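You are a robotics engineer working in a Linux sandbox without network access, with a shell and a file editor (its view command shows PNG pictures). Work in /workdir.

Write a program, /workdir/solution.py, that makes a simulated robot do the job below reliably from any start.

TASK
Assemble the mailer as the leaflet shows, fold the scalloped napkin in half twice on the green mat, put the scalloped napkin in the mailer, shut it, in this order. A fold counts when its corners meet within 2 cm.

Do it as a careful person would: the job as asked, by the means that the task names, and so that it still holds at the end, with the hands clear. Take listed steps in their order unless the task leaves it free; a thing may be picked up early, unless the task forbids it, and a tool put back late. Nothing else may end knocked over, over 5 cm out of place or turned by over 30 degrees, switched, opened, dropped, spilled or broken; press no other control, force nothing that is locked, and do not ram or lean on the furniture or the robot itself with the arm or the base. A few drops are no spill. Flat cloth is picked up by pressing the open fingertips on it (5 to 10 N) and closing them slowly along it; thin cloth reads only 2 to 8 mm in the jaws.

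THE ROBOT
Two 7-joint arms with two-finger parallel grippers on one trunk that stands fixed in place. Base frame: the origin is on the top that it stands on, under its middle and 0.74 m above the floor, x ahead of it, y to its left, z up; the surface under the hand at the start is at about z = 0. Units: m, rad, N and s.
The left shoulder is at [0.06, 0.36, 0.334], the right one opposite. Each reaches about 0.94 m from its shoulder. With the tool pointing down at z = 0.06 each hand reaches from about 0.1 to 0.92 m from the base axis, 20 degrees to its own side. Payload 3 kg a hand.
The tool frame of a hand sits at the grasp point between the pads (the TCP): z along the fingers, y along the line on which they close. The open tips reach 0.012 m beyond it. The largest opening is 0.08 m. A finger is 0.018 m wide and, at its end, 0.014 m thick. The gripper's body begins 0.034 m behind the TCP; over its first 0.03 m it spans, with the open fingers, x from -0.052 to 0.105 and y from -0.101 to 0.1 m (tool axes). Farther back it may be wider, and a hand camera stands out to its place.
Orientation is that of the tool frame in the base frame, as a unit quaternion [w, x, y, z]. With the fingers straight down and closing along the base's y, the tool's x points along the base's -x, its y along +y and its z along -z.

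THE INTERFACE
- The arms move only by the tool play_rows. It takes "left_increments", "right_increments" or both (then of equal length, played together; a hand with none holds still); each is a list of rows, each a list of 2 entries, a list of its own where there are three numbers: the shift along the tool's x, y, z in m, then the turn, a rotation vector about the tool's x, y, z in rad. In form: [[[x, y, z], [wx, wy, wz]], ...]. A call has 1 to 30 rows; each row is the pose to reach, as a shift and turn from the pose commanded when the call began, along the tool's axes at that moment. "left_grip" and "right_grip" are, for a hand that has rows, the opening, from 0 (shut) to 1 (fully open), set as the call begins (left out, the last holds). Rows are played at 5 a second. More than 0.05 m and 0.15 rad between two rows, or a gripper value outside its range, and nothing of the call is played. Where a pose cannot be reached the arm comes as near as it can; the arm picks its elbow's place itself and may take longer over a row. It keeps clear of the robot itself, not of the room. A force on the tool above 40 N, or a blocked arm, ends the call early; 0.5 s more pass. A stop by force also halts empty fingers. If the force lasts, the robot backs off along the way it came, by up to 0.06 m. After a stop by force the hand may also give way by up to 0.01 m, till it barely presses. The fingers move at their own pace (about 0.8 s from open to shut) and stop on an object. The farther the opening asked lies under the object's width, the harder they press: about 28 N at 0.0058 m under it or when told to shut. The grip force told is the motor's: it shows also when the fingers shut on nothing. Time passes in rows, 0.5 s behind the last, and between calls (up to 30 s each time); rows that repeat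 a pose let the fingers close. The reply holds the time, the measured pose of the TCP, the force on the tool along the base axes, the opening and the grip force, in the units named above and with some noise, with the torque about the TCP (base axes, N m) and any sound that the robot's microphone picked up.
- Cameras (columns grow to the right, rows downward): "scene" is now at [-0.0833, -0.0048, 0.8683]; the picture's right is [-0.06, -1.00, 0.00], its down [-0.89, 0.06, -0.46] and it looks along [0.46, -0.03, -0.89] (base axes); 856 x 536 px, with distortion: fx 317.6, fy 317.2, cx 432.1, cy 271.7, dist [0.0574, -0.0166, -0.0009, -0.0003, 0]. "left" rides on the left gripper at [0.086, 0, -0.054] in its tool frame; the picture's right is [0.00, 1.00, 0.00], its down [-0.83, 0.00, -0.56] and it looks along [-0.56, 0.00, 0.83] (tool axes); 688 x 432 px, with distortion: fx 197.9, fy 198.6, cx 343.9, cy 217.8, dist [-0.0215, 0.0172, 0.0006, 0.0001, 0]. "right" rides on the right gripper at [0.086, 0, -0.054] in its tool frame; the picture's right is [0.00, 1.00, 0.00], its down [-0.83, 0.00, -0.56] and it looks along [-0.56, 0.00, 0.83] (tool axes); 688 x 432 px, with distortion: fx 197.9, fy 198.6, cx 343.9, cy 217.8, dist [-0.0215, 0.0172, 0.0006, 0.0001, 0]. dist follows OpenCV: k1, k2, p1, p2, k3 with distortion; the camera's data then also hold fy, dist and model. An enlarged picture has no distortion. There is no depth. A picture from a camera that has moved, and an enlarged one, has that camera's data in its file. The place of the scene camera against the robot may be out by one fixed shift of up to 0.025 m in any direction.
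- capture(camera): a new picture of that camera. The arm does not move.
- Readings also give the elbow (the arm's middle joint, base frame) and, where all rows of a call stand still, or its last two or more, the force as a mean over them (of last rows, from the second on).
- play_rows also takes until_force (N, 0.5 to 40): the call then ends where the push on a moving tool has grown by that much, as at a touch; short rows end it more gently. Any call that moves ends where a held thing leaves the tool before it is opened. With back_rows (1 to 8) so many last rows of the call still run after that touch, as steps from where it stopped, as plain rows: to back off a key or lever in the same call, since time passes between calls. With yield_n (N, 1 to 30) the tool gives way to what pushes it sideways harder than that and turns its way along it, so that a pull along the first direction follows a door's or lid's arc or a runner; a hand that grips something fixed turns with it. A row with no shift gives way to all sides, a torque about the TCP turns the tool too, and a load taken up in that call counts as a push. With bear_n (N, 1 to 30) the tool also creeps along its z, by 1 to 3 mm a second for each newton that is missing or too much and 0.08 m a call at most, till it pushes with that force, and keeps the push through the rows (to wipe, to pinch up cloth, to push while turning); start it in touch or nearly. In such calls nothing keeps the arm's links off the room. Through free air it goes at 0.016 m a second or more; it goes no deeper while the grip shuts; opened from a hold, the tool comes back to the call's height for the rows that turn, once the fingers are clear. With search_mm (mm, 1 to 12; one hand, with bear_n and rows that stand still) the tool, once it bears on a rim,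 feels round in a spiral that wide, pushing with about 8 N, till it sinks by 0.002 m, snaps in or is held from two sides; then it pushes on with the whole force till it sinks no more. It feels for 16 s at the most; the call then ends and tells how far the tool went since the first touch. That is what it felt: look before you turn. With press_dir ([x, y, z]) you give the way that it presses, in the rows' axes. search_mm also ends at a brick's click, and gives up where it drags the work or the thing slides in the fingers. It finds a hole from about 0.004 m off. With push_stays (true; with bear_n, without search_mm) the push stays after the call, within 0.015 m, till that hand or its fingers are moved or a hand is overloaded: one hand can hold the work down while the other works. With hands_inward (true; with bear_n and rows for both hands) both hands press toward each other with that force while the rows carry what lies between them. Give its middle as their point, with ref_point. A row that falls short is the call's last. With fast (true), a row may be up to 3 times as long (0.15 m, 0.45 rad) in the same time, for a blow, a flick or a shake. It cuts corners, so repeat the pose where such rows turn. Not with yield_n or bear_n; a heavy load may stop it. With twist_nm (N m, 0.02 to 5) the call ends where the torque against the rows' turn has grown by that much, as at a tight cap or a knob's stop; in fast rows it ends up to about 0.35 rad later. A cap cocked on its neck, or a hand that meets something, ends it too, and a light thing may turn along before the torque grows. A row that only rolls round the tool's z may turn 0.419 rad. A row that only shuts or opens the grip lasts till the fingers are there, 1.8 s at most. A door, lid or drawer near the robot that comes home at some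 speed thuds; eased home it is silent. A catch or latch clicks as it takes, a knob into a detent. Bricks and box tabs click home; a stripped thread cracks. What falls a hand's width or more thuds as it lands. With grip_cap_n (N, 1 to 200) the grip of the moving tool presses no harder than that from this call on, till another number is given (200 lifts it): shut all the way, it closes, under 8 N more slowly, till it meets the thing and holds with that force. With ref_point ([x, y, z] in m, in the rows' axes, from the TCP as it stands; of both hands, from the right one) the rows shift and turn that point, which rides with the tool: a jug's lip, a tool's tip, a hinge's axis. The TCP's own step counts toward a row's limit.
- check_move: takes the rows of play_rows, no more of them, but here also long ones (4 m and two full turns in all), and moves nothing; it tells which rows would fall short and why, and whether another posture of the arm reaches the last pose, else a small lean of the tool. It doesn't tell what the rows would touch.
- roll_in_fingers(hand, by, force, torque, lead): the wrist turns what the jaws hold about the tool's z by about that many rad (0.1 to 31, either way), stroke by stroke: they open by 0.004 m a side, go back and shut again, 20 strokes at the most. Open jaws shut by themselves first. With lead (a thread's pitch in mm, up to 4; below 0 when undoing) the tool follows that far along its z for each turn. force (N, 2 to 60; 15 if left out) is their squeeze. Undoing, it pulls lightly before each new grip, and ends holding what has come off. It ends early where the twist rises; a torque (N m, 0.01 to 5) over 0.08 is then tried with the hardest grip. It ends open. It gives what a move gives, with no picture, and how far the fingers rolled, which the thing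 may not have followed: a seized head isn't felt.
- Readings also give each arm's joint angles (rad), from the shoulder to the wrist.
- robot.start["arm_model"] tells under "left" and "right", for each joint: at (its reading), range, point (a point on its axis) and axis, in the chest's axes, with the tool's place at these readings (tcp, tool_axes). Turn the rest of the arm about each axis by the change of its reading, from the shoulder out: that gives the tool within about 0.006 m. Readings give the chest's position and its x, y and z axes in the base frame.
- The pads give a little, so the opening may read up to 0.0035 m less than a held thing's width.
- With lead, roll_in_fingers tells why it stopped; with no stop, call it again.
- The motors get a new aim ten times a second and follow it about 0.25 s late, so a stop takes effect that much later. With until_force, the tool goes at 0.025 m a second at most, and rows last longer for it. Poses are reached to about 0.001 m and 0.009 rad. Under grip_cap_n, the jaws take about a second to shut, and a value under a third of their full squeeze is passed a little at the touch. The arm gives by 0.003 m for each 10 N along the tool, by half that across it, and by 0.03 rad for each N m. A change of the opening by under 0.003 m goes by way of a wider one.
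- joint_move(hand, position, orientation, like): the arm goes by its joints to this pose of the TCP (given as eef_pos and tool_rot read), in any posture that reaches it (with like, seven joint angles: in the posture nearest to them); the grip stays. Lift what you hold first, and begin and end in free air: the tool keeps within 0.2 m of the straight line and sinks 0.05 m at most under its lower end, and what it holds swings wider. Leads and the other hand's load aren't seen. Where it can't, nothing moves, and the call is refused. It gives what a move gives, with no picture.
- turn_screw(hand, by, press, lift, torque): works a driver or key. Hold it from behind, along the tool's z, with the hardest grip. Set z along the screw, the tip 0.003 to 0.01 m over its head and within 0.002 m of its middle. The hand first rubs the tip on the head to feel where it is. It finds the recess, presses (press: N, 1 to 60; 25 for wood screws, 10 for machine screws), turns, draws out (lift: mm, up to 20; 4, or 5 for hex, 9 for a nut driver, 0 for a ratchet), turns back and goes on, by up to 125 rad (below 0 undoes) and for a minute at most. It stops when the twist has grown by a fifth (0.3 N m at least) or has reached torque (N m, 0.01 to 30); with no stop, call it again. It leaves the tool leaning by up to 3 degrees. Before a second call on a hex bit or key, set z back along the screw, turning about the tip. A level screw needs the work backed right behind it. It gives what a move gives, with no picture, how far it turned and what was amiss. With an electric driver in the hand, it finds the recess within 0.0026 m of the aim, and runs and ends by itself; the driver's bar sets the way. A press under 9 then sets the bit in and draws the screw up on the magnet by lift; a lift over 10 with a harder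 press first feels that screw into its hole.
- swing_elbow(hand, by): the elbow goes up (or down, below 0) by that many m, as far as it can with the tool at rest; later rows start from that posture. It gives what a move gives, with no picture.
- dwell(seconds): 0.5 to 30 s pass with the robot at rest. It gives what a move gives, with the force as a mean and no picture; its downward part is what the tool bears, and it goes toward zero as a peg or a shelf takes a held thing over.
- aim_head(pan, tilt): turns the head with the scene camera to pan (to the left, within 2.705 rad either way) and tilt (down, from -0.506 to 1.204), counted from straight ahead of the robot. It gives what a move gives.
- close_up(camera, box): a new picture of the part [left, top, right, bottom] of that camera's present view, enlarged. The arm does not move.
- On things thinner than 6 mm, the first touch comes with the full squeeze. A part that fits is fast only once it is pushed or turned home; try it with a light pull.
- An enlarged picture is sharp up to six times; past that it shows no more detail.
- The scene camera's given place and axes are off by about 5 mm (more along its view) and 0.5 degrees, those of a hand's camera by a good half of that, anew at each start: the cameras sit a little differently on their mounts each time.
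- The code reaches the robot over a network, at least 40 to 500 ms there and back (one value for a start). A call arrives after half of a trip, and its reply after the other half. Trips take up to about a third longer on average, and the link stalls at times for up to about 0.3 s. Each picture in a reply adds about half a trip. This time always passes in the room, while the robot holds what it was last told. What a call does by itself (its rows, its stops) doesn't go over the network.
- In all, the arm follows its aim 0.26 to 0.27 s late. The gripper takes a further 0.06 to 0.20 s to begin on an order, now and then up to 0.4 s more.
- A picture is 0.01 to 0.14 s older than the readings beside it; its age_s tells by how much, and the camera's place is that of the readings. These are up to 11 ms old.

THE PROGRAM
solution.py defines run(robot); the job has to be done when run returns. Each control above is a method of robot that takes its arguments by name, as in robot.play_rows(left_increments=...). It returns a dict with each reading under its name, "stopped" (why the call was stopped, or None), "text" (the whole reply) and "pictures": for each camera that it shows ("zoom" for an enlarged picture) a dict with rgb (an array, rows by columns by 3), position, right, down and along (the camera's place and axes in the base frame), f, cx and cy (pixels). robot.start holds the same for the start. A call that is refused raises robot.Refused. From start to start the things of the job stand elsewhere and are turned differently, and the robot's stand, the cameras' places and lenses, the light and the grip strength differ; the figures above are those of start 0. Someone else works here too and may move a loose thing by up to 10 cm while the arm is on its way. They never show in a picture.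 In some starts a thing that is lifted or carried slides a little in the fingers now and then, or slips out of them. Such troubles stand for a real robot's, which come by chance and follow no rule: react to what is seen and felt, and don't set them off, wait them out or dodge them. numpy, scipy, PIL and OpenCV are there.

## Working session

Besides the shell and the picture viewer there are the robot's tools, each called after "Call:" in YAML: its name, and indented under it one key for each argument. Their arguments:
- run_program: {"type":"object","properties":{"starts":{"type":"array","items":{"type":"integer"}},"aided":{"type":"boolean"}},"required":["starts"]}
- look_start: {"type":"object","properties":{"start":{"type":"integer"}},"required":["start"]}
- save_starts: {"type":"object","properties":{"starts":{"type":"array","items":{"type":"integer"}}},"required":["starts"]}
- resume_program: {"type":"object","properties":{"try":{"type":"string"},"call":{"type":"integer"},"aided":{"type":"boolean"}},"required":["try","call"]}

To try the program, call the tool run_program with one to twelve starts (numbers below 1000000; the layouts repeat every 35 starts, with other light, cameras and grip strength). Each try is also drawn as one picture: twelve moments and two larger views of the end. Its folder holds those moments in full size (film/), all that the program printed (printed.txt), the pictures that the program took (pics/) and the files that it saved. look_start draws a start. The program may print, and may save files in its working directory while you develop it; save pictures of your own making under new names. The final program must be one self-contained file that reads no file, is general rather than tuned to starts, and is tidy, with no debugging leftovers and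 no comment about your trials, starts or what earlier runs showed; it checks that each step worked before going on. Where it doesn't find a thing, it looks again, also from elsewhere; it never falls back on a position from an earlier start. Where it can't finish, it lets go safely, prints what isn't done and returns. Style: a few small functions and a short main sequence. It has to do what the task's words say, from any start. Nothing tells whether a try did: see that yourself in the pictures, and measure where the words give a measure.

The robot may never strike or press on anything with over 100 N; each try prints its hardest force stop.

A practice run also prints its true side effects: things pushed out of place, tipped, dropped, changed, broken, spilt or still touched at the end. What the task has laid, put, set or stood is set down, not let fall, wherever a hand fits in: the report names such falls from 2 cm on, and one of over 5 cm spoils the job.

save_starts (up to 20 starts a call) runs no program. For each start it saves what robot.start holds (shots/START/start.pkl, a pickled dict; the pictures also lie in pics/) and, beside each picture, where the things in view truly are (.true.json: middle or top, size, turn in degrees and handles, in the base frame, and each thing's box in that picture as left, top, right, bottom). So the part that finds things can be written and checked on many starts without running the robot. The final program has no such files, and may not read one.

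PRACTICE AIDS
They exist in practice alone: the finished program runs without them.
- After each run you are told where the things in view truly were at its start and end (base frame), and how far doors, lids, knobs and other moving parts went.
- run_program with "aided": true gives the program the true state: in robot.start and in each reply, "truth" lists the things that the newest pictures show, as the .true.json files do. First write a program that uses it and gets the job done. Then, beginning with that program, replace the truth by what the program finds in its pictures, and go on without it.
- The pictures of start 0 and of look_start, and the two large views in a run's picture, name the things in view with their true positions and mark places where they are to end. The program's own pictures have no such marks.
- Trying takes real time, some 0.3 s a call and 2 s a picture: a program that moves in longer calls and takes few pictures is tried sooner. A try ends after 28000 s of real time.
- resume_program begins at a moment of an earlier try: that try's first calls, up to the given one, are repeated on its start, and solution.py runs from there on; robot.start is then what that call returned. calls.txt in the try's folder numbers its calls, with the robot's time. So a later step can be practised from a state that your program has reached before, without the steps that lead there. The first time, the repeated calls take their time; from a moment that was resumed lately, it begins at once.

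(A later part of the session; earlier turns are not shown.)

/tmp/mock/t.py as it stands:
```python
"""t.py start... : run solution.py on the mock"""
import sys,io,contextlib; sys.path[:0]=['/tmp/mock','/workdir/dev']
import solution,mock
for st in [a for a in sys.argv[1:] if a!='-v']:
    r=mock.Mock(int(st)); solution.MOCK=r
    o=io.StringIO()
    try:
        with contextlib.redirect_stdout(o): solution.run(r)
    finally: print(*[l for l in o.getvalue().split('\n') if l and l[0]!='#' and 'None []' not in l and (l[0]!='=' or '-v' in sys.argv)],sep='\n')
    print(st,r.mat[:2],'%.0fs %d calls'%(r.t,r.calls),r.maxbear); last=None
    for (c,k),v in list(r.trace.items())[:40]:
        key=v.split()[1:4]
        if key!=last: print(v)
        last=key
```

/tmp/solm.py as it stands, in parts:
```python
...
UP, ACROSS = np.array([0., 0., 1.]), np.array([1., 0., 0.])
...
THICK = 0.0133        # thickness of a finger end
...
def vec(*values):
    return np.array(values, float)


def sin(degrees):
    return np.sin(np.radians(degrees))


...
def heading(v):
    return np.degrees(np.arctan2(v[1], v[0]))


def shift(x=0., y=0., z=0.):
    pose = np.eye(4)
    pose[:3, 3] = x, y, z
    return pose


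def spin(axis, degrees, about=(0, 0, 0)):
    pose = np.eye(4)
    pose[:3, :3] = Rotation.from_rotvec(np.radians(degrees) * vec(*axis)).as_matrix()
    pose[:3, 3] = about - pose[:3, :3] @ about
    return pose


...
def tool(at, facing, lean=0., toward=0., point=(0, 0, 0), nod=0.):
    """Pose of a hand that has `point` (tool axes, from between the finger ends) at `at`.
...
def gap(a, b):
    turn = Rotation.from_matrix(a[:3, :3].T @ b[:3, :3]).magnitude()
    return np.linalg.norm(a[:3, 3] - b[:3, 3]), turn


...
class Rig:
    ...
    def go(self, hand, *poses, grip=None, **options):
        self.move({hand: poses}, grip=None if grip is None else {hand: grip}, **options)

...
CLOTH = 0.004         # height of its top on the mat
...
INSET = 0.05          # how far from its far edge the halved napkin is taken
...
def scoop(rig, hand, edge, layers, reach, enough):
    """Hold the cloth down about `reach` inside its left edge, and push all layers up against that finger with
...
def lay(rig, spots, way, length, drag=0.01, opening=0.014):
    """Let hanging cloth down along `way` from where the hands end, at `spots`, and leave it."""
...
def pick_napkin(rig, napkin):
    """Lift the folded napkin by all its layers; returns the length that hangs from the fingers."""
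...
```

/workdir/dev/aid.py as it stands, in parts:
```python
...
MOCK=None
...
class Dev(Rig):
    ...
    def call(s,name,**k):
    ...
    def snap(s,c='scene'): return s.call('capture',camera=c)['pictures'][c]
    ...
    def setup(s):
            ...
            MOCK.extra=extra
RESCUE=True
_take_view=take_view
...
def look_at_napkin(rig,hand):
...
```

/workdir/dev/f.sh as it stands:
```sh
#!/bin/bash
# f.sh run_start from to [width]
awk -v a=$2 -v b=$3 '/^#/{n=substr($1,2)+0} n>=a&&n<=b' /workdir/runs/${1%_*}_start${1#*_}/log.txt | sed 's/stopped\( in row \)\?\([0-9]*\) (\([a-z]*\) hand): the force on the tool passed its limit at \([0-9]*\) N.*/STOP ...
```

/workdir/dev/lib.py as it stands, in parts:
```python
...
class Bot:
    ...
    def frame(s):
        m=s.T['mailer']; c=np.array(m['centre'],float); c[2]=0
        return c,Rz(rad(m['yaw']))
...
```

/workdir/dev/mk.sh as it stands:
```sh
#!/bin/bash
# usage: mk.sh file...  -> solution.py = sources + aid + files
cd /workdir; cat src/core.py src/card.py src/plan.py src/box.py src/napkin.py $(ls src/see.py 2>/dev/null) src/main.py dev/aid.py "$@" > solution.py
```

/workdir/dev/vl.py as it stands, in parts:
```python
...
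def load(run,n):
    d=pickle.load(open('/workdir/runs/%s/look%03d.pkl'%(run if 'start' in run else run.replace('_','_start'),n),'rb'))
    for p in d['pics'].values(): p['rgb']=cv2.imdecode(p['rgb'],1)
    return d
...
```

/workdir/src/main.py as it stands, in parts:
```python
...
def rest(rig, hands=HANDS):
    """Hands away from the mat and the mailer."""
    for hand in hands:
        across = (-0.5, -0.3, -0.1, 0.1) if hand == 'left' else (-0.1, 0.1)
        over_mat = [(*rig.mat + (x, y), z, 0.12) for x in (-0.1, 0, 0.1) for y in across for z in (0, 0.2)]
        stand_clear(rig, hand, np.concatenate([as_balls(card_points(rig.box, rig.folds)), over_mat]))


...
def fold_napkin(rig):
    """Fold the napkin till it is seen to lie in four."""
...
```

View /tmp/a.png

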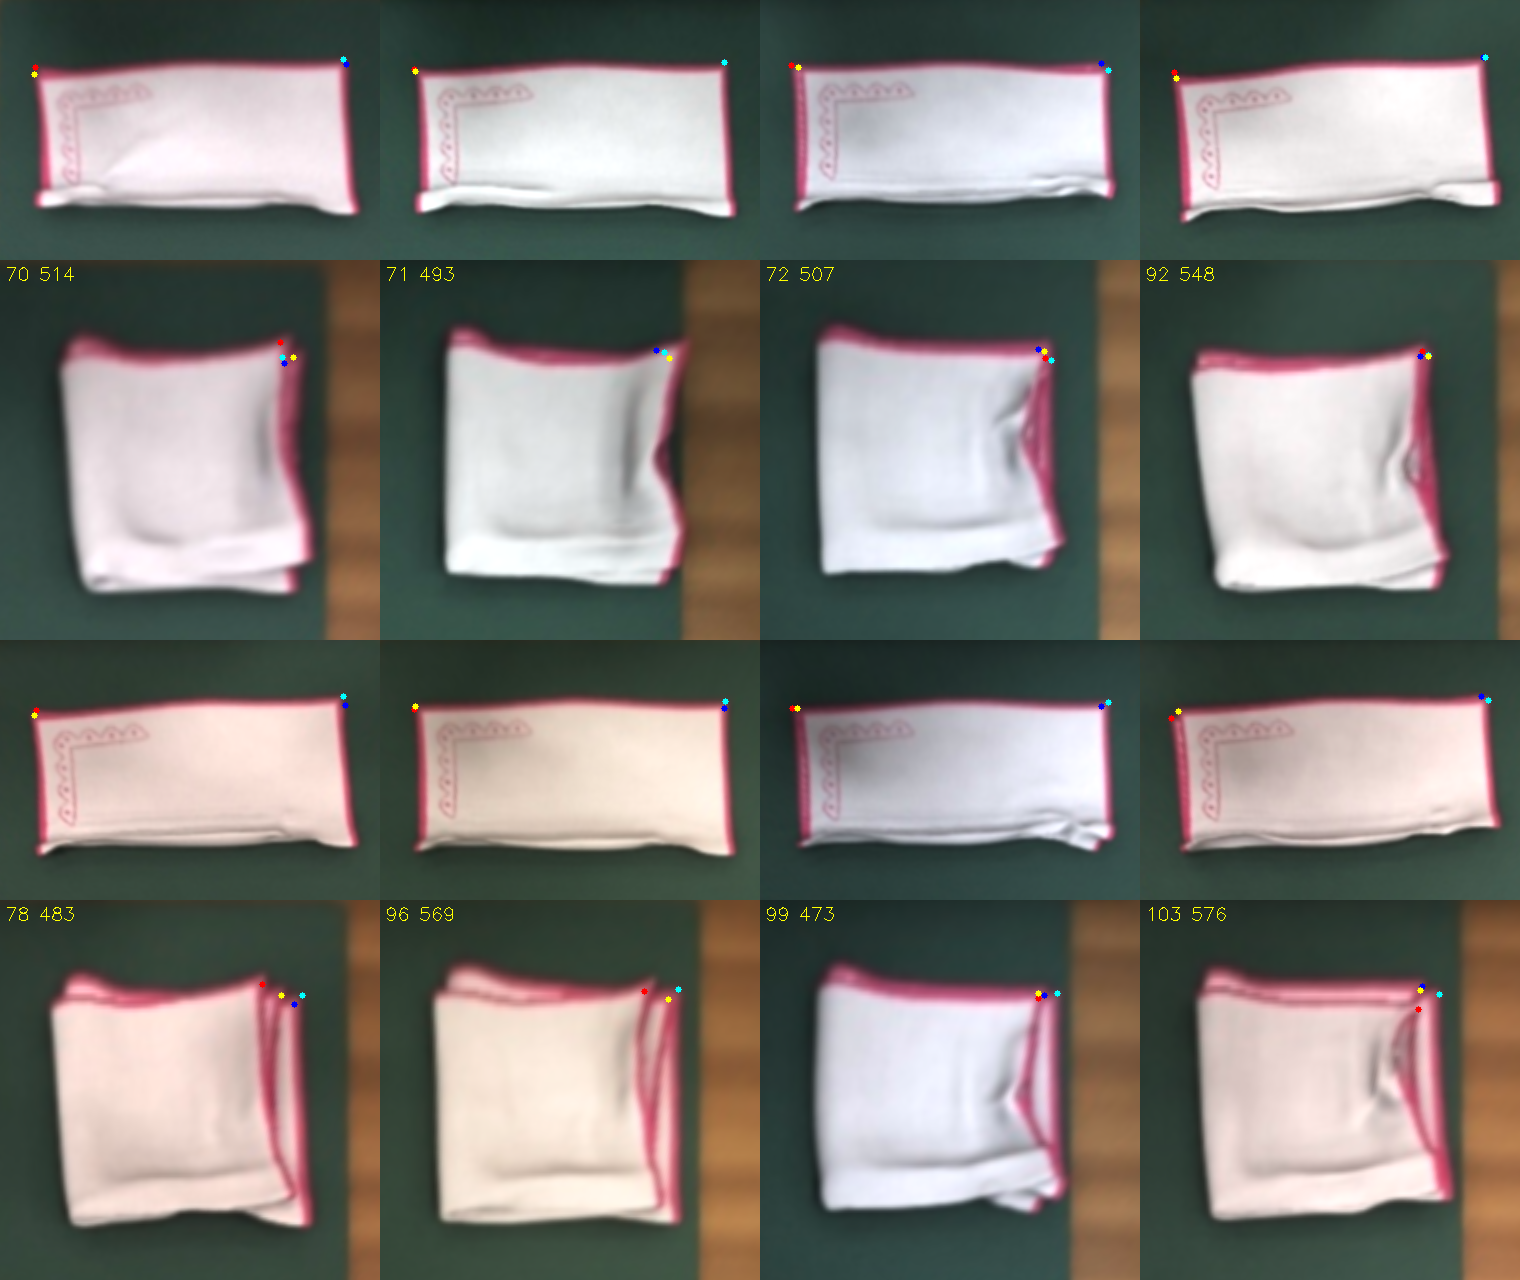

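```bash
cd /workdir; python3 - <<'E'
import glob,pickle,numpy as np
for s in (70,71,72,92,78,96,99,103):
    fs=sorted(glob.glob(f'runs/070_start{s}/nap*.pkl')); C=[np.array(pickle.load(open(f,'rb'))['T']['scalloped napkin']['own_corners']) for f in fs]; m=pickle.load(open(fs[0],'rb'))['mat']
    print(s,'moved',np.round(1000*(C[2]-C[1])[1:3,:2]).tolist(),'z',np.round(1000*C[2][:,2]),'pos',np.round(1000*(C[2][1,:2]-m)),'top landed from old right edge',np.round(1000*(C[2][[0,3],:2]-C[1][1:3,:2].mean(0))).tolist())
E
grep -n -a "^-- close_side" runs/070_start{70,74,99}/log.txt; dev/f.sh 070_74 258 300 150
```

```text
70 moved [[2.0, -15.0], [1.0, -16.0]] z [11.  4.  5. 10.] pos [  98. -137.] top landed from old right edge [[11.0, -14.0], [3.0, -21.0]]
71 moved [[1.0, -24.0], [0.0, -28.0]] z [20.  4.  5. 14.] pos [  97. -144.] top landed from old right edge [[-3.0, -31.0], [-3.0, -31.0]]
72 moved [[-1.0, -4.0], [-2.0, -6.0]] z [11.  4.  5. 10.] pos [  94. -127.] top landed from old right edge [[-4.0, -5.0], [1.0, -5.0]]
92 moved [[1.0, 0.0], [2.0, -3.0]] z [11.  4.  5.  9.] pos [  98. -117.] top landed from old right edge [[4.0, -1.0], [1.0, -4.0]]
78 moved [[1.0, -8.0], [-1.0, -14.0]] z [10.  4.  4. 10.] pos [  99. -129.] top landed from old right edge [[9.0, 8.0], [3.0, -2.0]]
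96 moved [[1.0, -21.0], [1.0, -25.0]] z [13.  4.  5. 10.] pos [  97. -143.] top landed from old right edge [[3.0, -8.0], [-2.0, -20.0]]
99 moved [[1.0, -24.0], [-1.0, -26.0]] z [11.  4.  5.  9.] pos [  96. -145.] top landed from old right edge [[-3.0, -18.0], [1.0, -18.0]]
103 moved [[1.0, -21.0], [0.0, -25.0]] z [16.  4.  5.  8.] pos [ 103. -137.] top landed from old right edge [[-9.0, -16.0], [1.0, -18.0]]
runs/070_start70/log.txt:233:-- close_side('left', -1) at call 264
runs/070_start70/log.txt:281:-- close_side('right', 1) at call 315
runs/070_start74/log.txt:221:-- close_side('left', -1) at call 250
runs/070_start74/log.txt:251:-- close_side('left', -1) at call 280
runs/070_start74/log.txt:279:-- close_side('left', -1) at call 310
runs/070_start99/log.txt:213:-- close_side('left', -1) at call 242
runs/070_start99/log.txt:256:-- close_side('right', 1) at call 288
#258 427s cs:24  M=(429,-368,2,281,1) lo=86 lt=7 li=6 L[0,2,0] w49.9 
#259 430s cs:25  M=(430,-370,3,280,1) B=71 lf=148 lb=111 lo=94 lt=46 li=12 L[1,4,1] w49.2 R[0,-5,0] w2.8 
#260 431s cs:26  M=(430,-370,2,280,0) B=76 lb=113 lt=58 L[-2,5,6] w49.6 R[2,-5,-4] w2.8 
#261 433s cs:27  M=(430,-371,2,280,0) B=85 lf=118 lo=92 lt=82 li=10 L[-6,16,29] w31.9 R[2,-8,-8] w2.8 gap12
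#262 434s cs:29  M=(429,-369,2,280,0) lt=84 L[2,-4,21] w37.0 R[2,-2,-3] w2.8 gap18
#263 440s cs:30  F=88 lb=109 lt=90 li=4 L[-1,3,24] w21.7 R[3,-1,-2] w3.0 gap16
#264 443s cs:32  F=85 lf=92 lb=98 lt=81 li=6 L[-1,2,1] w26.9 R[0,-2,-2] w2.7 gap16
#265 446s cs:29  M=(427,-366,2,281,0) lf=90 lb=90 lo=88 lt=98 li=53 L[1,-4,1] w28.2 R[0,4,-1] w2.8 gap17
#266 447s cs:30  M=(428,-367,2,281,0) lt=90 li=71 L[1,-1,2] w19.2 R[-2,1,-3] w2.8 gap22
#267 449s cs:32  M=(428,-366,2,281,0) li=65 L[1,-3,1] w27.9 R[0,2,-1] w2.8 gap18
#268 451s cs:29  lt=92 li=67 L[0,-2,1] w27.0 R[-1,2,-1] w2.8 gap18
#269 452s cs:30  M=(428,-367,2,281,0) lo=90 lt=75 li=94 L[1,1,3] w16.6 R[-1,-2,-2] w2.8 gap23
#270 454s cs:32  lo=88 lt=79 li=81 L[-1,-2,2] w27.4 R[0,2,0] w2.8 gap19
#271 456s cs:29  li=78 L[0,-3,1] w27.5 gap19
#272 457s cs:30  M=(428,-368,2,281,0) lo=91 lt=72 li=98 L[1,3,2] w14.1 R[0,-3,-2] w2.8 gap22
#273 459s cs:32  M=(428,-367,2,281,0) lo=88 lt=75 li=81 L[-1,-1,1] w27.6 R[0,2,-1] w2.8 gap19
#274 460s cs:29  M=(428,-367,2,281,1) lt=77 L[1,-2,0] w27.5 R[-1,2,0] w2.8 gap20
#275 462s cs:30  M=(429,-368,2,281,0) lo=91 lt=70 li=101 L[0,2,3] w13.6 R[1,-3,-1] w2.8 gap23
#276 463s cs:32  M=(429,-367,2,281,0) lo=88 lt=74 li=86 L[-1,-2,1] w27.7 R[0,2,-1] w2.8 gap19
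#277 464s cs:35  M=(429,-367,4,281,1) lb=87 lo=52 lt=54 li=53 gap15
   look 25 pics 3 err 2.4,1.3,-0.7 share 0.73 doubt 0.8 moved 2   
== cs ('left', -1) [0.007] None []
-- cs('left', -1) at call 280
#281 467s hold_front_wall:2  gap14
#282 469s cs:19  L[0,0,0] w0.0 gap14
#283 472s cs:19  B=78 
#284 473s cs:19  L[1,0,0] w0.0 
#285 475s cs:20  M=(428,-369,25,281,9) F=79 ro=5 
#286 476s cs:21  M=(428,-369,24,281,9) 
#287 479s cs:22  M=(429,-368,4,281,1) F=84 ro=1 
#289 485s cs:24  L[1,-1,0] w50.4 
#290 487s cs:25  M=(430,-369,2,280,0) lb=90 lo=56 L[1,2,2] w50.7 R[0,-2,-2] w2.7 
#291 488s cs:26  M=(430,-370,3,280,1) lf=88 lb=93 lo=52 lt=79 li=36 L[-3,8,14] w50.9 R[0,-4,-1] w2.8 
#292 490s cs:27  M=(430,-370,2,280,1) F=86 B=86 lf=108 lb=109 lo=77 lt=94 li=11 L[-1,5,27] w36.9 R[3,-5,-1] w2.7 gap3
#293 491s cs:29  M=(430,-370,3,280,1) lf=101 lb=96 lo=68 lt=85 li=28 L[0,-2,25] w36.9 R[0,-4,1] w2.7 gap14
#294 493s cs:30  M=(430,-370,2,280,1) lf=115 lb=103 lo=88 lt=92 li=4 L[-1,2,27] w0.0 R[0,-5,-1] w2.8 gap16
#295 494s click_home:2  L[-1,2,26] w0.0 R[0,-4,-1] w2.8 gap17
#296 496s click_home:6  lf=117 lo=90 li=1 L[0,1,31] w0.0 R[1,-5,-2] w2.8 gap15
#297 497s cs:32  M=(430,-370,3,280,1) lf=103 lb=91 lo=74 lt=95 li=11 L[0,0,26] w25.5 R[0,-4,1] w2.7 gap15
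#298 498s cs:29  lf=93 lb=89 lo=72 lt=79 li=32 L[0,2,5] w27.6 R[1,-1,-1] w2.7 gap13 | STOP r3 left 46N
#299 500s cs:29  M=(430,-370,2,280,1) lf=90 lb=87 lo=69 li=34 L[0,2,5] w27.6 R[-1,-2,0] w2.7 gap13 | STOP r5 left 40N
#300 502s back_off:3  M=(431,-372,2,280,0) F=84 lt=72 li=38 L[0,1,2] w40.4 R[1,0,0] w39.9 gap12
```

```bash
cd /workdir; ls -t dev | head -12; cat $(ls -t dev/n1*.py | head -1)
```

```text
nv.py
f.sh
ta.sh
c2.py
aid.py
ne.py
n16.py
nw.py
n15.py
mock.py
aid_old.py
napkin_old.py
KEY={133:'a0',114:'b0',70:'c0',181:'d0',87:'a1',216:'b1',137:'c1',179:'d1',204:'a2',84:'b2',118:'c2',273:'d2'}
def rel(r,tag):
    if MOCK: return
    r.snap('right'); t=r.T['scalloped napkin']
    if t['n']<r.n: r.snap(); t=r.T['scalloped napkin']
    C=np.array(t['own_corners']); print(tag+str(np.round(1000*(C[1:]-C[0])[:,:2]).astype(int).tolist()).replace(' ','')+'%.0f'%(1000*np.linalg.norm(C[:,None]-C,axis=2).max()),end=' ')
def transfer(r,kind,release):
    n=look_at_napkin(r,'right',r.mat); print('\n ',kind,release,end=' '); rel(r,'0'); h='right'
    if kind in'ab':
        E=n.edge(1,.06); reach,tilt=((.044,1.2),(.058,1.))[kind=='b']; length=.122-reach
    if kind=='c':
        band=n.points[abs(n.points[:,1]-.062)<.02 if not MOCK else slice(None),0]; E=n.frame@shift(band.min()+.002,.062)@spin(UP,90); reach,tilt=.044,1.5; length=.12-reach
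    if kind=='d':
        p=n.points[np.argmax(n.points@(-1,1))]; E=n.frame@shift(*p)@spin(UP,45); reach=.026; length=.142; P=lambda on,z:E@tool((0,-on,z),90)
        travel(r,h,P(reach,.024),.08)
        if gather(r,h,P(reach,.003),.08,5)<.0023: r.set_grip(h,.06); r.go(h,P(reach,.05)); return
    else:
        P=lambda on,z:E@tool((0,-on,z),180)
        try: scoop(r,h,E,1,4,reach,tilt,(.0023,.02))
        except Failed: return
    rel(r,'G'); r.go(h,*[P(reach+on*length,z) for on,z in((0,.022),(.3,.85*length),(1,length+.05))],speed=.1,rest=2)
    way=-E[:3,1]; mid=vec(*r.mat+(.01,-.03),0); side=way*(kind!='d')
    spot=shift(*mid-E[:3,3]-way*(.085 if kind=='d' else .061))@P(reach,0); drag=.022; z=(.015,.015,.0065)[release]
    r.go(h,shift(*(length+drag)*way+(length+.05)*UP)@spot,speed=.1,rest=2)
    r.go(h,*[shift(*(length+drag)*(1-sin(t))*way+((length-z+.003)*cos(t)+z)*UP)@spot for t in range(0,91,15)],speed=.06,rest=1); rel(r,'L')
    low=r.aim[h]
    for w in (.02,) if release==0 else (.014,.024,.036,reach+.006 if kind!='d' else .06):
        r.go(h,shift(*-w/2*side)@low,grip=w,rest=1)
    r.go(h,shift(z=.05)@r.aim[h],speed=.06); rel(r,'R')
@guarded
def run(r):
    yaw=r.T['mailer']['yaw']%360 if 'mailer' in r.T else 133; kind,k=KEY[min(KEY,key=lambda k:abs(k-yaw))]
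    survey(r); fold_napkin(r); rest(r,['left'])
    for i in range(3): transfer(r,kind,(int(k)+i)%3)
    r.call('aim_head',pan=0,tilt=-.5); r.snap()
_swing=Dev.call
def _c(s,name,**k):
    r=_swing(s,name,**k)
    if name=='swing_elbow' and not MOCK: print('el',np.round(r[k['hand']+'_elbow'],2),end=' ')
    return r
Dev.call=_c
```

```bash
cd /workdir; cat > dev/n17.py <<'E'
def rel(r,tag,pic=None):
    if MOCK: return
    if pic: r.snap(pic)
    t=r.T['scalloped napkin']
    if t['n']<r.n: r.snap(); t=r.T['scalloped napkin']
    C=1000*np.array(t['own_corners']); f=lambda v:str(np.round(v).astype(int).tolist()).replace(' ','')
    if tag=='0': r.C0=C[1:3].mean(0)*(1,1,0)
    print(tag+f(C-r.C0)+'%.0f'%np.linalg.norm(C[:,None]-C,axis=2).max(),end='\n' if tag in'0RE' else ' ')
def fold_over(rig, hand, napkin):
    edge = napkin.edge(1, INSET); rel(rig,'0')
    span = gap(edge, napkin.edge(-1, INSET))[0]
    reach = scoop(rig, hand, edge, 2, 0.046, (0.00205, 0.005)); rel(rig,'G',hand)
    end = span - reach + 0.001
    def at(along, z, lean=0, inset=INSET):
        return edge @ tool((INSET - inset + 0.004 * (along - reach) / (end - reach), -along, z + THICK * sin(lean)), 180, lean, 270)
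    path=((0, .009, 0), (.06, .025, 0), (.25, .048, 6), (.5, .056, 16), (.75, .044, 26), (.92, .02, 30), (1, .002, 30))
    if rig.v%2: path=((0, .009, 0), (.03, .028, 0), (.16, .055, 4), (.5, .07, 14), (.8, .053, 24), (.95, .025, 30), (1, .002, 30))
    rig.go(hand, *[at(reach + t * (end - reach), CLOTH * (1 + t) + z, lean) for t, z, lean in path], speed=0.08, rest=1); rel(rig,'L',hand)
    rig.go(hand, at(end + 0.008, 0.012, 20), at(end + 0.016, 0.012, 5), grip=0.04, rest=3, speed=0.03, rate=0.4)
    rig.go(hand, shift(z=0.035) @ rig.aim[hand], speed=0.06); rel(rig,'R',hand)
    if rig.v//2==0:
        stroke = [at(span - short, z, 0, 0.012) for short, z in ((.055, .035), (.055, .0095), (.03, .0085), (.004, .008), (.004, .0045), (.004, .03))]
        rig.go(hand, stroke[0], grip=0); rig.go(hand, *stroke[1:-1], speed=0.04, rest=4); rig.go(hand, stroke[-1], speed=0.05)
    else:
        for inset in ((.015,),(.05,.015))[rig.v//2-1]:
            def pin(w,z): return edge @ tool((INSET-inset,-(span-.05),z),180,2.5,90,(0,-w/2,0))
            rig.go(hand,pin(0,.035),grip=0); rig.go(hand,pin(0,.009),speed=.05); rig.go(hand,pin(0,.004),speed=.02,rest=1)
            for w in np.arange(.012,.061,.012): rig.go(hand,pin(w,.004),grip=w,rest=1)
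            rig.go(hand,pin(.06,.035),speed=.05)
    rel(rig,'E',hand)
def transfer(r,kind):
    n=look_at_napkin(r,'right'); print('T%d'%kind,end=' '); rel(r,'0')
    length=pick_napkin(r,n); way=vec(0,-1,0)
    spot=shift(*r.mat+(.02,.03))@tool((0,0,.016),180,nod=8)
    r.go('right',shift(*length*way+.165*UP)@spot@spin(UP,-40),speed=.2,rest=1); r.go('right',shift(*length*way+.165*UP)@spot,speed=.2,rest=1)
    if kind==0:
        r.go('right',shift(*length*way+(length+.015)*UP)@spot,speed=.06,rest=2); lay(r,{'right':spot},way,length,.022,.02)
    else:
        wide=length+.032
        r.go('right',shift(*wide*way+(length+.035)*UP)@spot,speed=.08,rest=2)
        r.go('right',*[shift(*wide*a*way+((length+.032)*b+.003)*UP)@spot for a,b in((.8,.88),(.5,.62),(.2,.28),(.06,.05),(0,0))],speed=.06,rest=1)
        r.go('right',shift(*.003*UP-.01*way)@r.aim['right'],grip=.02,rest=3); r.go('right',shift(z=.05)@r.aim['right'],speed=.06)
    rel(r,'R','right')
KEY={133:0,114:1,70:2,181:3,87:4,216:5,137:0,179:1,204:2,84:3,118:4,273:5}
@guarded
def run(r):
    r.setup(); yaw=r.T['mailer']['yaw']%360; r.v=KEY[min(KEY,key=lambda k:abs(k-yaw))]; print('v',r.v)
    fold_napkin(r); rest(r,['left'])
    for i in range(2): transfer(r,(r.v+i)%2)
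    r.call('aim_head',pan=0,tilt=-.5); r.snap()
E
python3 - <<'E'
import re
s=open('/workdir/dev/aid.py').read()
s=s.replace("""print('\\n#%d size%s spread%s yaw%.0f true%s span%.0f'%(rig.n,f(1000*n.size),f(1000*n.spread),heading(n.frame[:,0]),f(L),np.linalg.norm(L[:,None]-L,axis=2).max()),end=' ')""","""print('#%d size%s spread%s yaw%.0f'%(rig.n,f(1000*n.size),f(1000*n.spread),heading(n.frame[:,0])),f(L) if LONG else '',end=' ')""").replace("RESCUE=True","RESCUE=True; LONG=False")
open('/workdir/dev/aid.py','w').write(s)
E
cat dev/t.py; dev/mk.sh dev/n17.py; python3 dev/t.py 0 2>&1 | tail -8
```

```text
"""t.py start... : run solution.py on the mock"""
import sys,io,contextlib; sys.path[:0]=['/workdir','/workdir/dev']
import solution,mock
for st in [a for a in sys.argv[1:] if a!='-v']:
    r=mock.Mock(int(st)); solution.MOCK=r
    o=io.StringIO()
    try:
        with contextlib.redirect_stdout(o): solution.run(r)
    finally: print(*[l for l in o.getvalue().split('\n') if l and l[0]!='#' and 'None []' not in l and (l[0]!='=' or '-v' in sys.argv)],sep='\n')
    print(st,r.mat[:2],'%.0fs %d calls'%(r.t,r.calls),r.maxbear); last=None
    for (c,k),v in list(r.trace.items())[:40]:
        key=v.split()[1:4]
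        if key!=last: print(v)
        last=key
v 0
     route spare left 0.001 stand_clear [0.38  0.36  0.312]
T0 T1 stops
0 [0.37 0.08] 235s 139 calls 0
```

Call:
run_program:
  starts: [0,1,2,5,8,22,10,27,4,6,7,20]
  aided: true

```text
start 0: the program ran to its end; ended at 224 s after 138 calls; force stops 0; side effects: none; picture: runs/071_start0/film.png
truly, at the start (base frame, m): mailer middle [0.413, -0.335, 0.002], turned 133.0 degrees; scalloped napkin middle [0.366, 0.079, 0.003], its own corners [[0.237, 0.201, 0.004], [0.243, -0.044, 0.004], [0.49, -0.039, 0.004], [0.484, 0.205, 0.004]], 100% lying open; green mat top [0.37, 0.08, 0.003], turned -90.0 degrees; mailer inside top [0.41, -0.338, 0.003], turned 133.0 degrees; mailer leaflet middle [0.647, 0.063, 0.133], turned -90.0 degrees; mailer left outer wall middle [0.497, -0.425, 0.002], turned to 0.0 degrees (shut 90.0, open 0.0); mailer front wall middle [0.494, -0.26, 0.002], turned to 0.0 degrees (shut 90.0, open 0.0); mailer back wall middle [0.332, -0.41, 0.002], turned to -0.0 degrees (shut 90.0, open 0.0); mailer left wall top middle [0.515, -0.445, 0.002], turned to 0.0 degrees (shut 90.0, open 0.0); mailer right outer wall middle [0.33, -0.245, 0.002], turned to 0.0 degrees (shut 90.0, open 0.0); mailer left inner wall middle [0.534, -0.464, 0.002], turned to 0.0 degrees (shut 90.0, open 0.0); mailer left front ear middle [0.584, -0.358, 0.002], turned to -0.0 degrees (shut 90.0, open 0.0); mailer left back ear middle [0.425, -0.507, 0.002], turned to 0.0 degrees (shut 90.0, open 0.0); mailer right wall top middle [0.311, -0.225, 0.002], turned to 0.0 degrees (shut 90.0, open 0.0); mailer right front ear middle [0.402, -0.163, 0.002], turned to -0.0 degrees (shut 90.0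, open 0.0); mailer right back ear middle [0.242, -0.312, 0.002], turned to 0.0 degrees (shut 90.0, open 0.0)
truly, at the end (base frame, m): mailer middle [0.413, -0.335, 0.002], turned 133.0 degrees; scalloped napkin middle [0.388, 0.094, 0.011], its own corners [[0.451, 0.044, 0.01], [0.436, 0.089, 0.004], [0.451, 0.038, 0.004], [0.452, 0.042, 0.006]], 23% lying open; green mat top [0.37, 0.08, 0.003], turned -90.0 degrees; mailer leaflet middle [0.647, 0.063, 0.133], turned -90.0 degrees; round seal middle [0.437, 0.375, 0.05], turned -90.0 degrees; seal block middle [0.465, 0.375, 0.025], turned -90.0 degrees; teal hemmed napkin middle [0.294, 0.386, 0.002], its own corners [[0.229, 0.443, 0.001], [0.228, 0.438, 0.002], [0.233, 0.439, 0.003], [0.234, 0.441, 0.003]], 27% lying open; mailer right front ear middle [0.402, -0.163, 0.002], turned to -0.0 degrees (shut 90.0, open 0.0); purple hemmed napkin middle [0.454, 0.531, 0.002], its own corners [[0.391, 0.591, 0.001], [0.39, 0.585, 0.002], [0.395, 0.586, 0.003], [0.396, 0.588, 0.003]], 27% lying open; mailer front wall middle [0.494, -0.26, 0.002], turned to 0.0 degrees (shut 90.0, open 0.0)
truly, parts that move: mailer left outer wall turns from 90 (shut) to 0 (open) degrees: 0 at the start, 0 to 0 on the way, 0 at the end; mailer front wall turns from 90 (shut) to 0 (open) degrees: 0 at the start, 0 to 0 on the way, 0 at the end; mailer back wall turns from 90 (shut) to 0 (open) degrees: -0 at the start, -0 to -0 on the way, -0 at the end; mailer left wall top turns from 90 (shut) to 0 (open) degrees: 0 at the start, 0 to 0 on the way, 0 at the end; mailer right outer wall turns from 90 (shut) to 0 (open) degrees: 0 at the start, 0 to 0 on the way, 0 at the end; mailer left inner wall turns from 90 (shut) to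 0 (open) degrees: 0 at the start, 0 to 0 on the way, 0 at the end; mailer left front ear turns from 90 (shut) to 0 (open) degrees: -0 at the start, -0 to -0 on the way, -0 at the end; mailer left back ear turns from 90 (shut) to 0 (open) degrees: 0 at the start, 0 to 0 on the way, 0 at the end
v 0
#6 size[252,250] spread[2,1] yaw2  rw1.6 lw1.8 #46 size[124,250] spread[1,2] yaw1  0[[-4,244,4],[-2,0,4],[2,0,4],[-5,244,5]]244
rw2.6 G[[-20,220,12],[-1,-2,4],[2,-2,4],[-19,224,19]]227 L[[-9,57,29],[-1,-2,4],[3,-2,4],[-8,58,32]]67 R[[-3,-19,13],[-1,-23,4],[1,-30,4],[-2,-24,12]]15
E[[-3,-27,13],[-1,-25,4],[1,-32,4],[-1,-29,10]]11
#78 size[127,137] spread[5,10] yaw-6  #80 size[127,137] spread[6,9] yaw-6  T0 0[[-3,2,13],[-1,4,4],[1,-4,4],[-1,0,10]]11
rw3.2 R[[-25,116,20],[-35,126,4],[-25,106,12],[-23,112,18]]24
#109 size[128,123] spread[7,0] yaw7  T1 0[[5,0,20],[-5,10,4],[5,-10,12],[7,-3,18]]24
rw3.2 R[[10,-2,10],[-5,43,4],[10,-8,4],[11,-4,6]]53
stops

start 1: the program ran to its end; ended at 204 s after 137 calls; force stops 0; side effects: none; picture: runs/071_start1/film.png
truly, at the start (base frame, m): mailer middle [0.314, -0.428, 0.002], turned 114.0 degrees; scalloped napkin middle [0.366, 0.029, 0.003], its own corners [[0.238, 0.151, 0.004], [0.244, -0.094, 0.004], [0.49, -0.089, 0.004], [0.484, 0.155, 0.004]], 100% lying open; green mat top [0.37, 0.03, 0.003], turned -90.0 degrees; mailer inside top [0.31, -0.429, 0.003], turned 114.0 degrees; mailer leaflet middle [0.628, 0.073, 0.133], turned -91.0 degrees; mailer front wall middle [0.415, -0.384, 0.002], turned to 0.0 degrees (shut 90.0, open 0.0); mailer right outer wall middle [0.265, -0.316, 0.002], turned to 0.0 degrees (shut 90.0, open 0.0); mailer right front ear middle [0.361, -0.261, 0.002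], turned to -0.0 degrees (shut 90.0, open 0.0); mailer left outer wall middle [0.363, -0.54, 0.002], turned to 0.0 degrees (shut 90.0, open 0.0); mailer right wall top middle [0.254, -0.29, 0.002], turned to 0.0 degrees (shut 90.0, open 0.0); mailer left front ear middle [0.468, -0.507, 0.002], turned to -0.0 degrees (shut 90.0, open 0.0); mailer back wall middle [0.213, -0.472, 0.002], turned to -0.0 degrees (shut 90.0, open 0.0); mailer left wall top middle [0.374, -0.565, 0.002], turned to 0.0 degrees (shut 90.0, open 0.0); mailer right inner wall middle [0.243, -0.266, 0.002], turned to 0.0 degrees (shut 90.0, open 0.0); mailer left inner wall middle [0.385, -0.59, 0.002], turned to 0.0 degrees (shut 90.0, open 0.0); mailer right back ear middle [0.16, -0.349, 0.002], turned to 0.0 degrees (shut 90.0, open 0.0)
truly, at the end (base frame, m): mailer middle [0.314, -0.428, 0.002], turned 114.0 degrees; scalloped napkin middle [0.374, 0.079, 0.013], its own corners [[0.457, 0.03, 0.004], [0.443, 0.085, 0.004], [0.435, 0.067, 0.005], [0.436, 0.031, 0.006]], 23% lying open; green mat top [0.37, 0.03, 0.003], turned -90.0 degrees; mailer leaflet middle [0.628, 0.073, 0.133], turned -91.0 degrees; round seal middle [0.437, 0.325, 0.05], turned -90.0 degrees; seal block middle [0.465, 0.325, 0.025], turned -90.0 degrees; teal hemmed napkin middle [0.294, 0.336, 0.002], its own corners [[0.229, 0.393, 0.001], [0.228, 0.388, 0.002], [0.233, 0.389, 0.003], [0.234, 0.391, 0.003]], 27% lying open; mailer right front ear middle [0.361, -0.261, 0.002], turned to -0.0 degrees (shut 90.0, open 0.0); purple hemmed napkin middle [0.454, 0.481, 0.002], its own corners [[0.391, 0.541, 0.001], [0.39, 0.535, 0.002], [0.395, 0.536, 0.003], [0.396, 0.538, 0.003]], 27% lying open
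truly, parts that move: mailer front wall turns from 90 (shut) to 0 (open) degrees: 0 at the start, 0 to 0 on the way, 0 at the end; mailer right outer wall turns from 90 (shut) to 0 (open) degrees: 0 at the start, 0 to 0 on the way, 0 at the end; mailer right front ear turns from 90 (shut) to 0 (open) degrees: -0 at the start, -0 to -0 on the way, -0 at the end; mailer left outer wall turns from 90 (shut) to 0 (open) degrees: 0 at the start, 0 to 0 on the way, 0 at the end; mailer right wall top turns from 90 (shut) to 0 (open) degrees: 0 at the start, 0 to 0 on the way, 0 at the end; mailer left front ear turns from 90 (shut) to 0 (open) degrees: -0 at the start, -0 to -0 on the way, -0 at the end; mailer back wall turns from 90 (shut) to 0 (open) degrees: -0 at the start, -0 to -0 on the way, -0 at the end; mailer left wall top turns from 90 (shut) to 0 (open) degrees: 0 at the start, 0 to 0 on the way, 0 at the end
v 1
#5 size[246,244] spread[3,3] yaw1  rw2.0 lw1.8 #42 size[116,252] spread[17,23] yaw0  0[[6,244,4],[8,0,4],[-8,0,5],[-18,244,5]]245
rw2.8 G[[-16,206,4],[8,0,4],[-8,0,5],[-20,198,11]]208 L[[-14,56,21],[8,0,4],[-8,0,5],[-20,44,22]]63 R[[2,-24,18],[10,-14,4],[-8,-16,5],[-16,-16,26]]34
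E[[4,-26,5],[10,-14,4],[-8,-16,5],[-16,-26,18]]32
#74 size[130,139] spread[2,0] yaw-5  #76 size[131,140] spread[8,0] yaw-6  T1 0[[4,-11,5],[8,1,4],[-8,-1,5],[-18,-11,18]]32
rw3.0 R[[-16,102,4],[-16,142,4],[-30,131,4],[-36,101,9]]46
#109 size[139,121] spread[1,2] yaw-2  T0 0[[7,-34,4],[7,6,4],[-7,-6,4],[-14,-36,9]]46
rw3.8 R[[8,-2,4],[-6,54,4],[-14,36,5],[-13,0,6]]57
stops

start 2: the program ran to its end; ended at 246 s after 143 calls; force stops 0; side effects: none; picture: runs/071_start2/film.png
truly, at the start (base frame, m): mailer middle [0.329, -0.228, 0.002], turned 70.0 degrees; scalloped napkin middle [0.366, 0.179, 0.003], its own corners [[0.238, 0.3, 0.004], [0.243, 0.056, 0.004], [0.49, 0.06, 0.004], [0.484, 0.305, 0.004]], 100% lying open; green mat top [0.37, 0.18, 0.003], turned -90.0 degrees; mailer inside top [0.325, -0.227, 0.003], turned 70.0 degrees; mailer leaflet middle [0.628, 0.223, 0.133], turned -88.0 degrees; mailer front wall middle [0.433, -0.266, 0.002], turned to 0.0 degrees (shut 90.0, open 0.0); mailer left front ear middle [0.385, -0.391, 0.002], turned to -0.0 degrees (shut 90.0, open 0.0); mailer right front ear middle [0.478, -0.14, 0.002], turned to -0.0 degrees (shut 90.0, open 0.0); mailer left outer wall middle [0.287, -0.343, 0.002], turned to 0.0 degrees (shut 90.0, open 0.0); mailer right outer wall middle [0.371, -0.113, 0.002], turned to 0.0 degrees (shut 90.0, open 0.0); mailer left wall top middle [0.277, -0.369, 0.002], turned to 0.0 degrees (shut 90.0, open 0.0); mailer right wall top middle [0.381, -0.087, 0.002], turned to 0.0 degrees (shut 90.0, open 0.0); mailer left inner wall middle [0.268, -0.394, 0.002], turned to 0.0 degrees (shut 90.0, open 0.0); round seal middle [0.437, 0.475, 0.05], turned -90.0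 degrees; mailer right inner wall middle [0.39, -0.062, 0.002], turned to 0.0 degrees (shut 90.0, open 0.0); seal block middle [0.465, 0.475, 0.025], turned -90.0 degrees
truly, at the end (base frame, m): mailer middle [0.329, -0.228, 0.002], turned 70.0 degrees; scalloped napkin middle [0.389, 0.206, 0.015], its own corners [[0.454, 0.169, 0.008], [0.428, 0.196, 0.004], [0.453, 0.172, 0.004], [0.457, 0.169, 0.007]], 20% lying open; green mat top [0.37, 0.18, 0.003], turned -90.0 degrees; mailer leaflet middle [0.628, 0.223, 0.133], turned -88.0 degrees; round seal middle [0.437, 0.475, 0.05], turned -90.0 degrees; seal block middle [0.465, 0.475, 0.025], turned -90.0 degrees; mailer right inner wall middle [0.39, -0.062, 0.002], turned to 0.0 degrees (shut 90.0, open 0.0); teal hemmed napkin middle [0.295, 0.485, 0.002], its own corners [[0.229, 0.543, 0.001], [0.228, 0.538, 0.002], [0.233, 0.538, 0.003], [0.234, 0.541, 0.003]], 27% lying open; mailer right wall top middle [0.381, -0.087, 0.002], turned to 0.0 degrees (shut 90.0, open 0.0); mailer right outer wall middle [0.371, -0.113, 0.002], turned to 0.0 degrees (shut 90.0, open 0.0); purple hemmed napkin middle [0.455, 0.63, 0.002], its own corners [[0.391, 0.691, 0.001], [0.39, 0.685, 0.002], [0.395, 0.686, 0.003], [0.396, 0.688, 0.003]], 27% lying open; mailer right front ear middle [0.478, -0.14, 0.002], turned to -0.0 degrees (shut 90.0, open 0.0)
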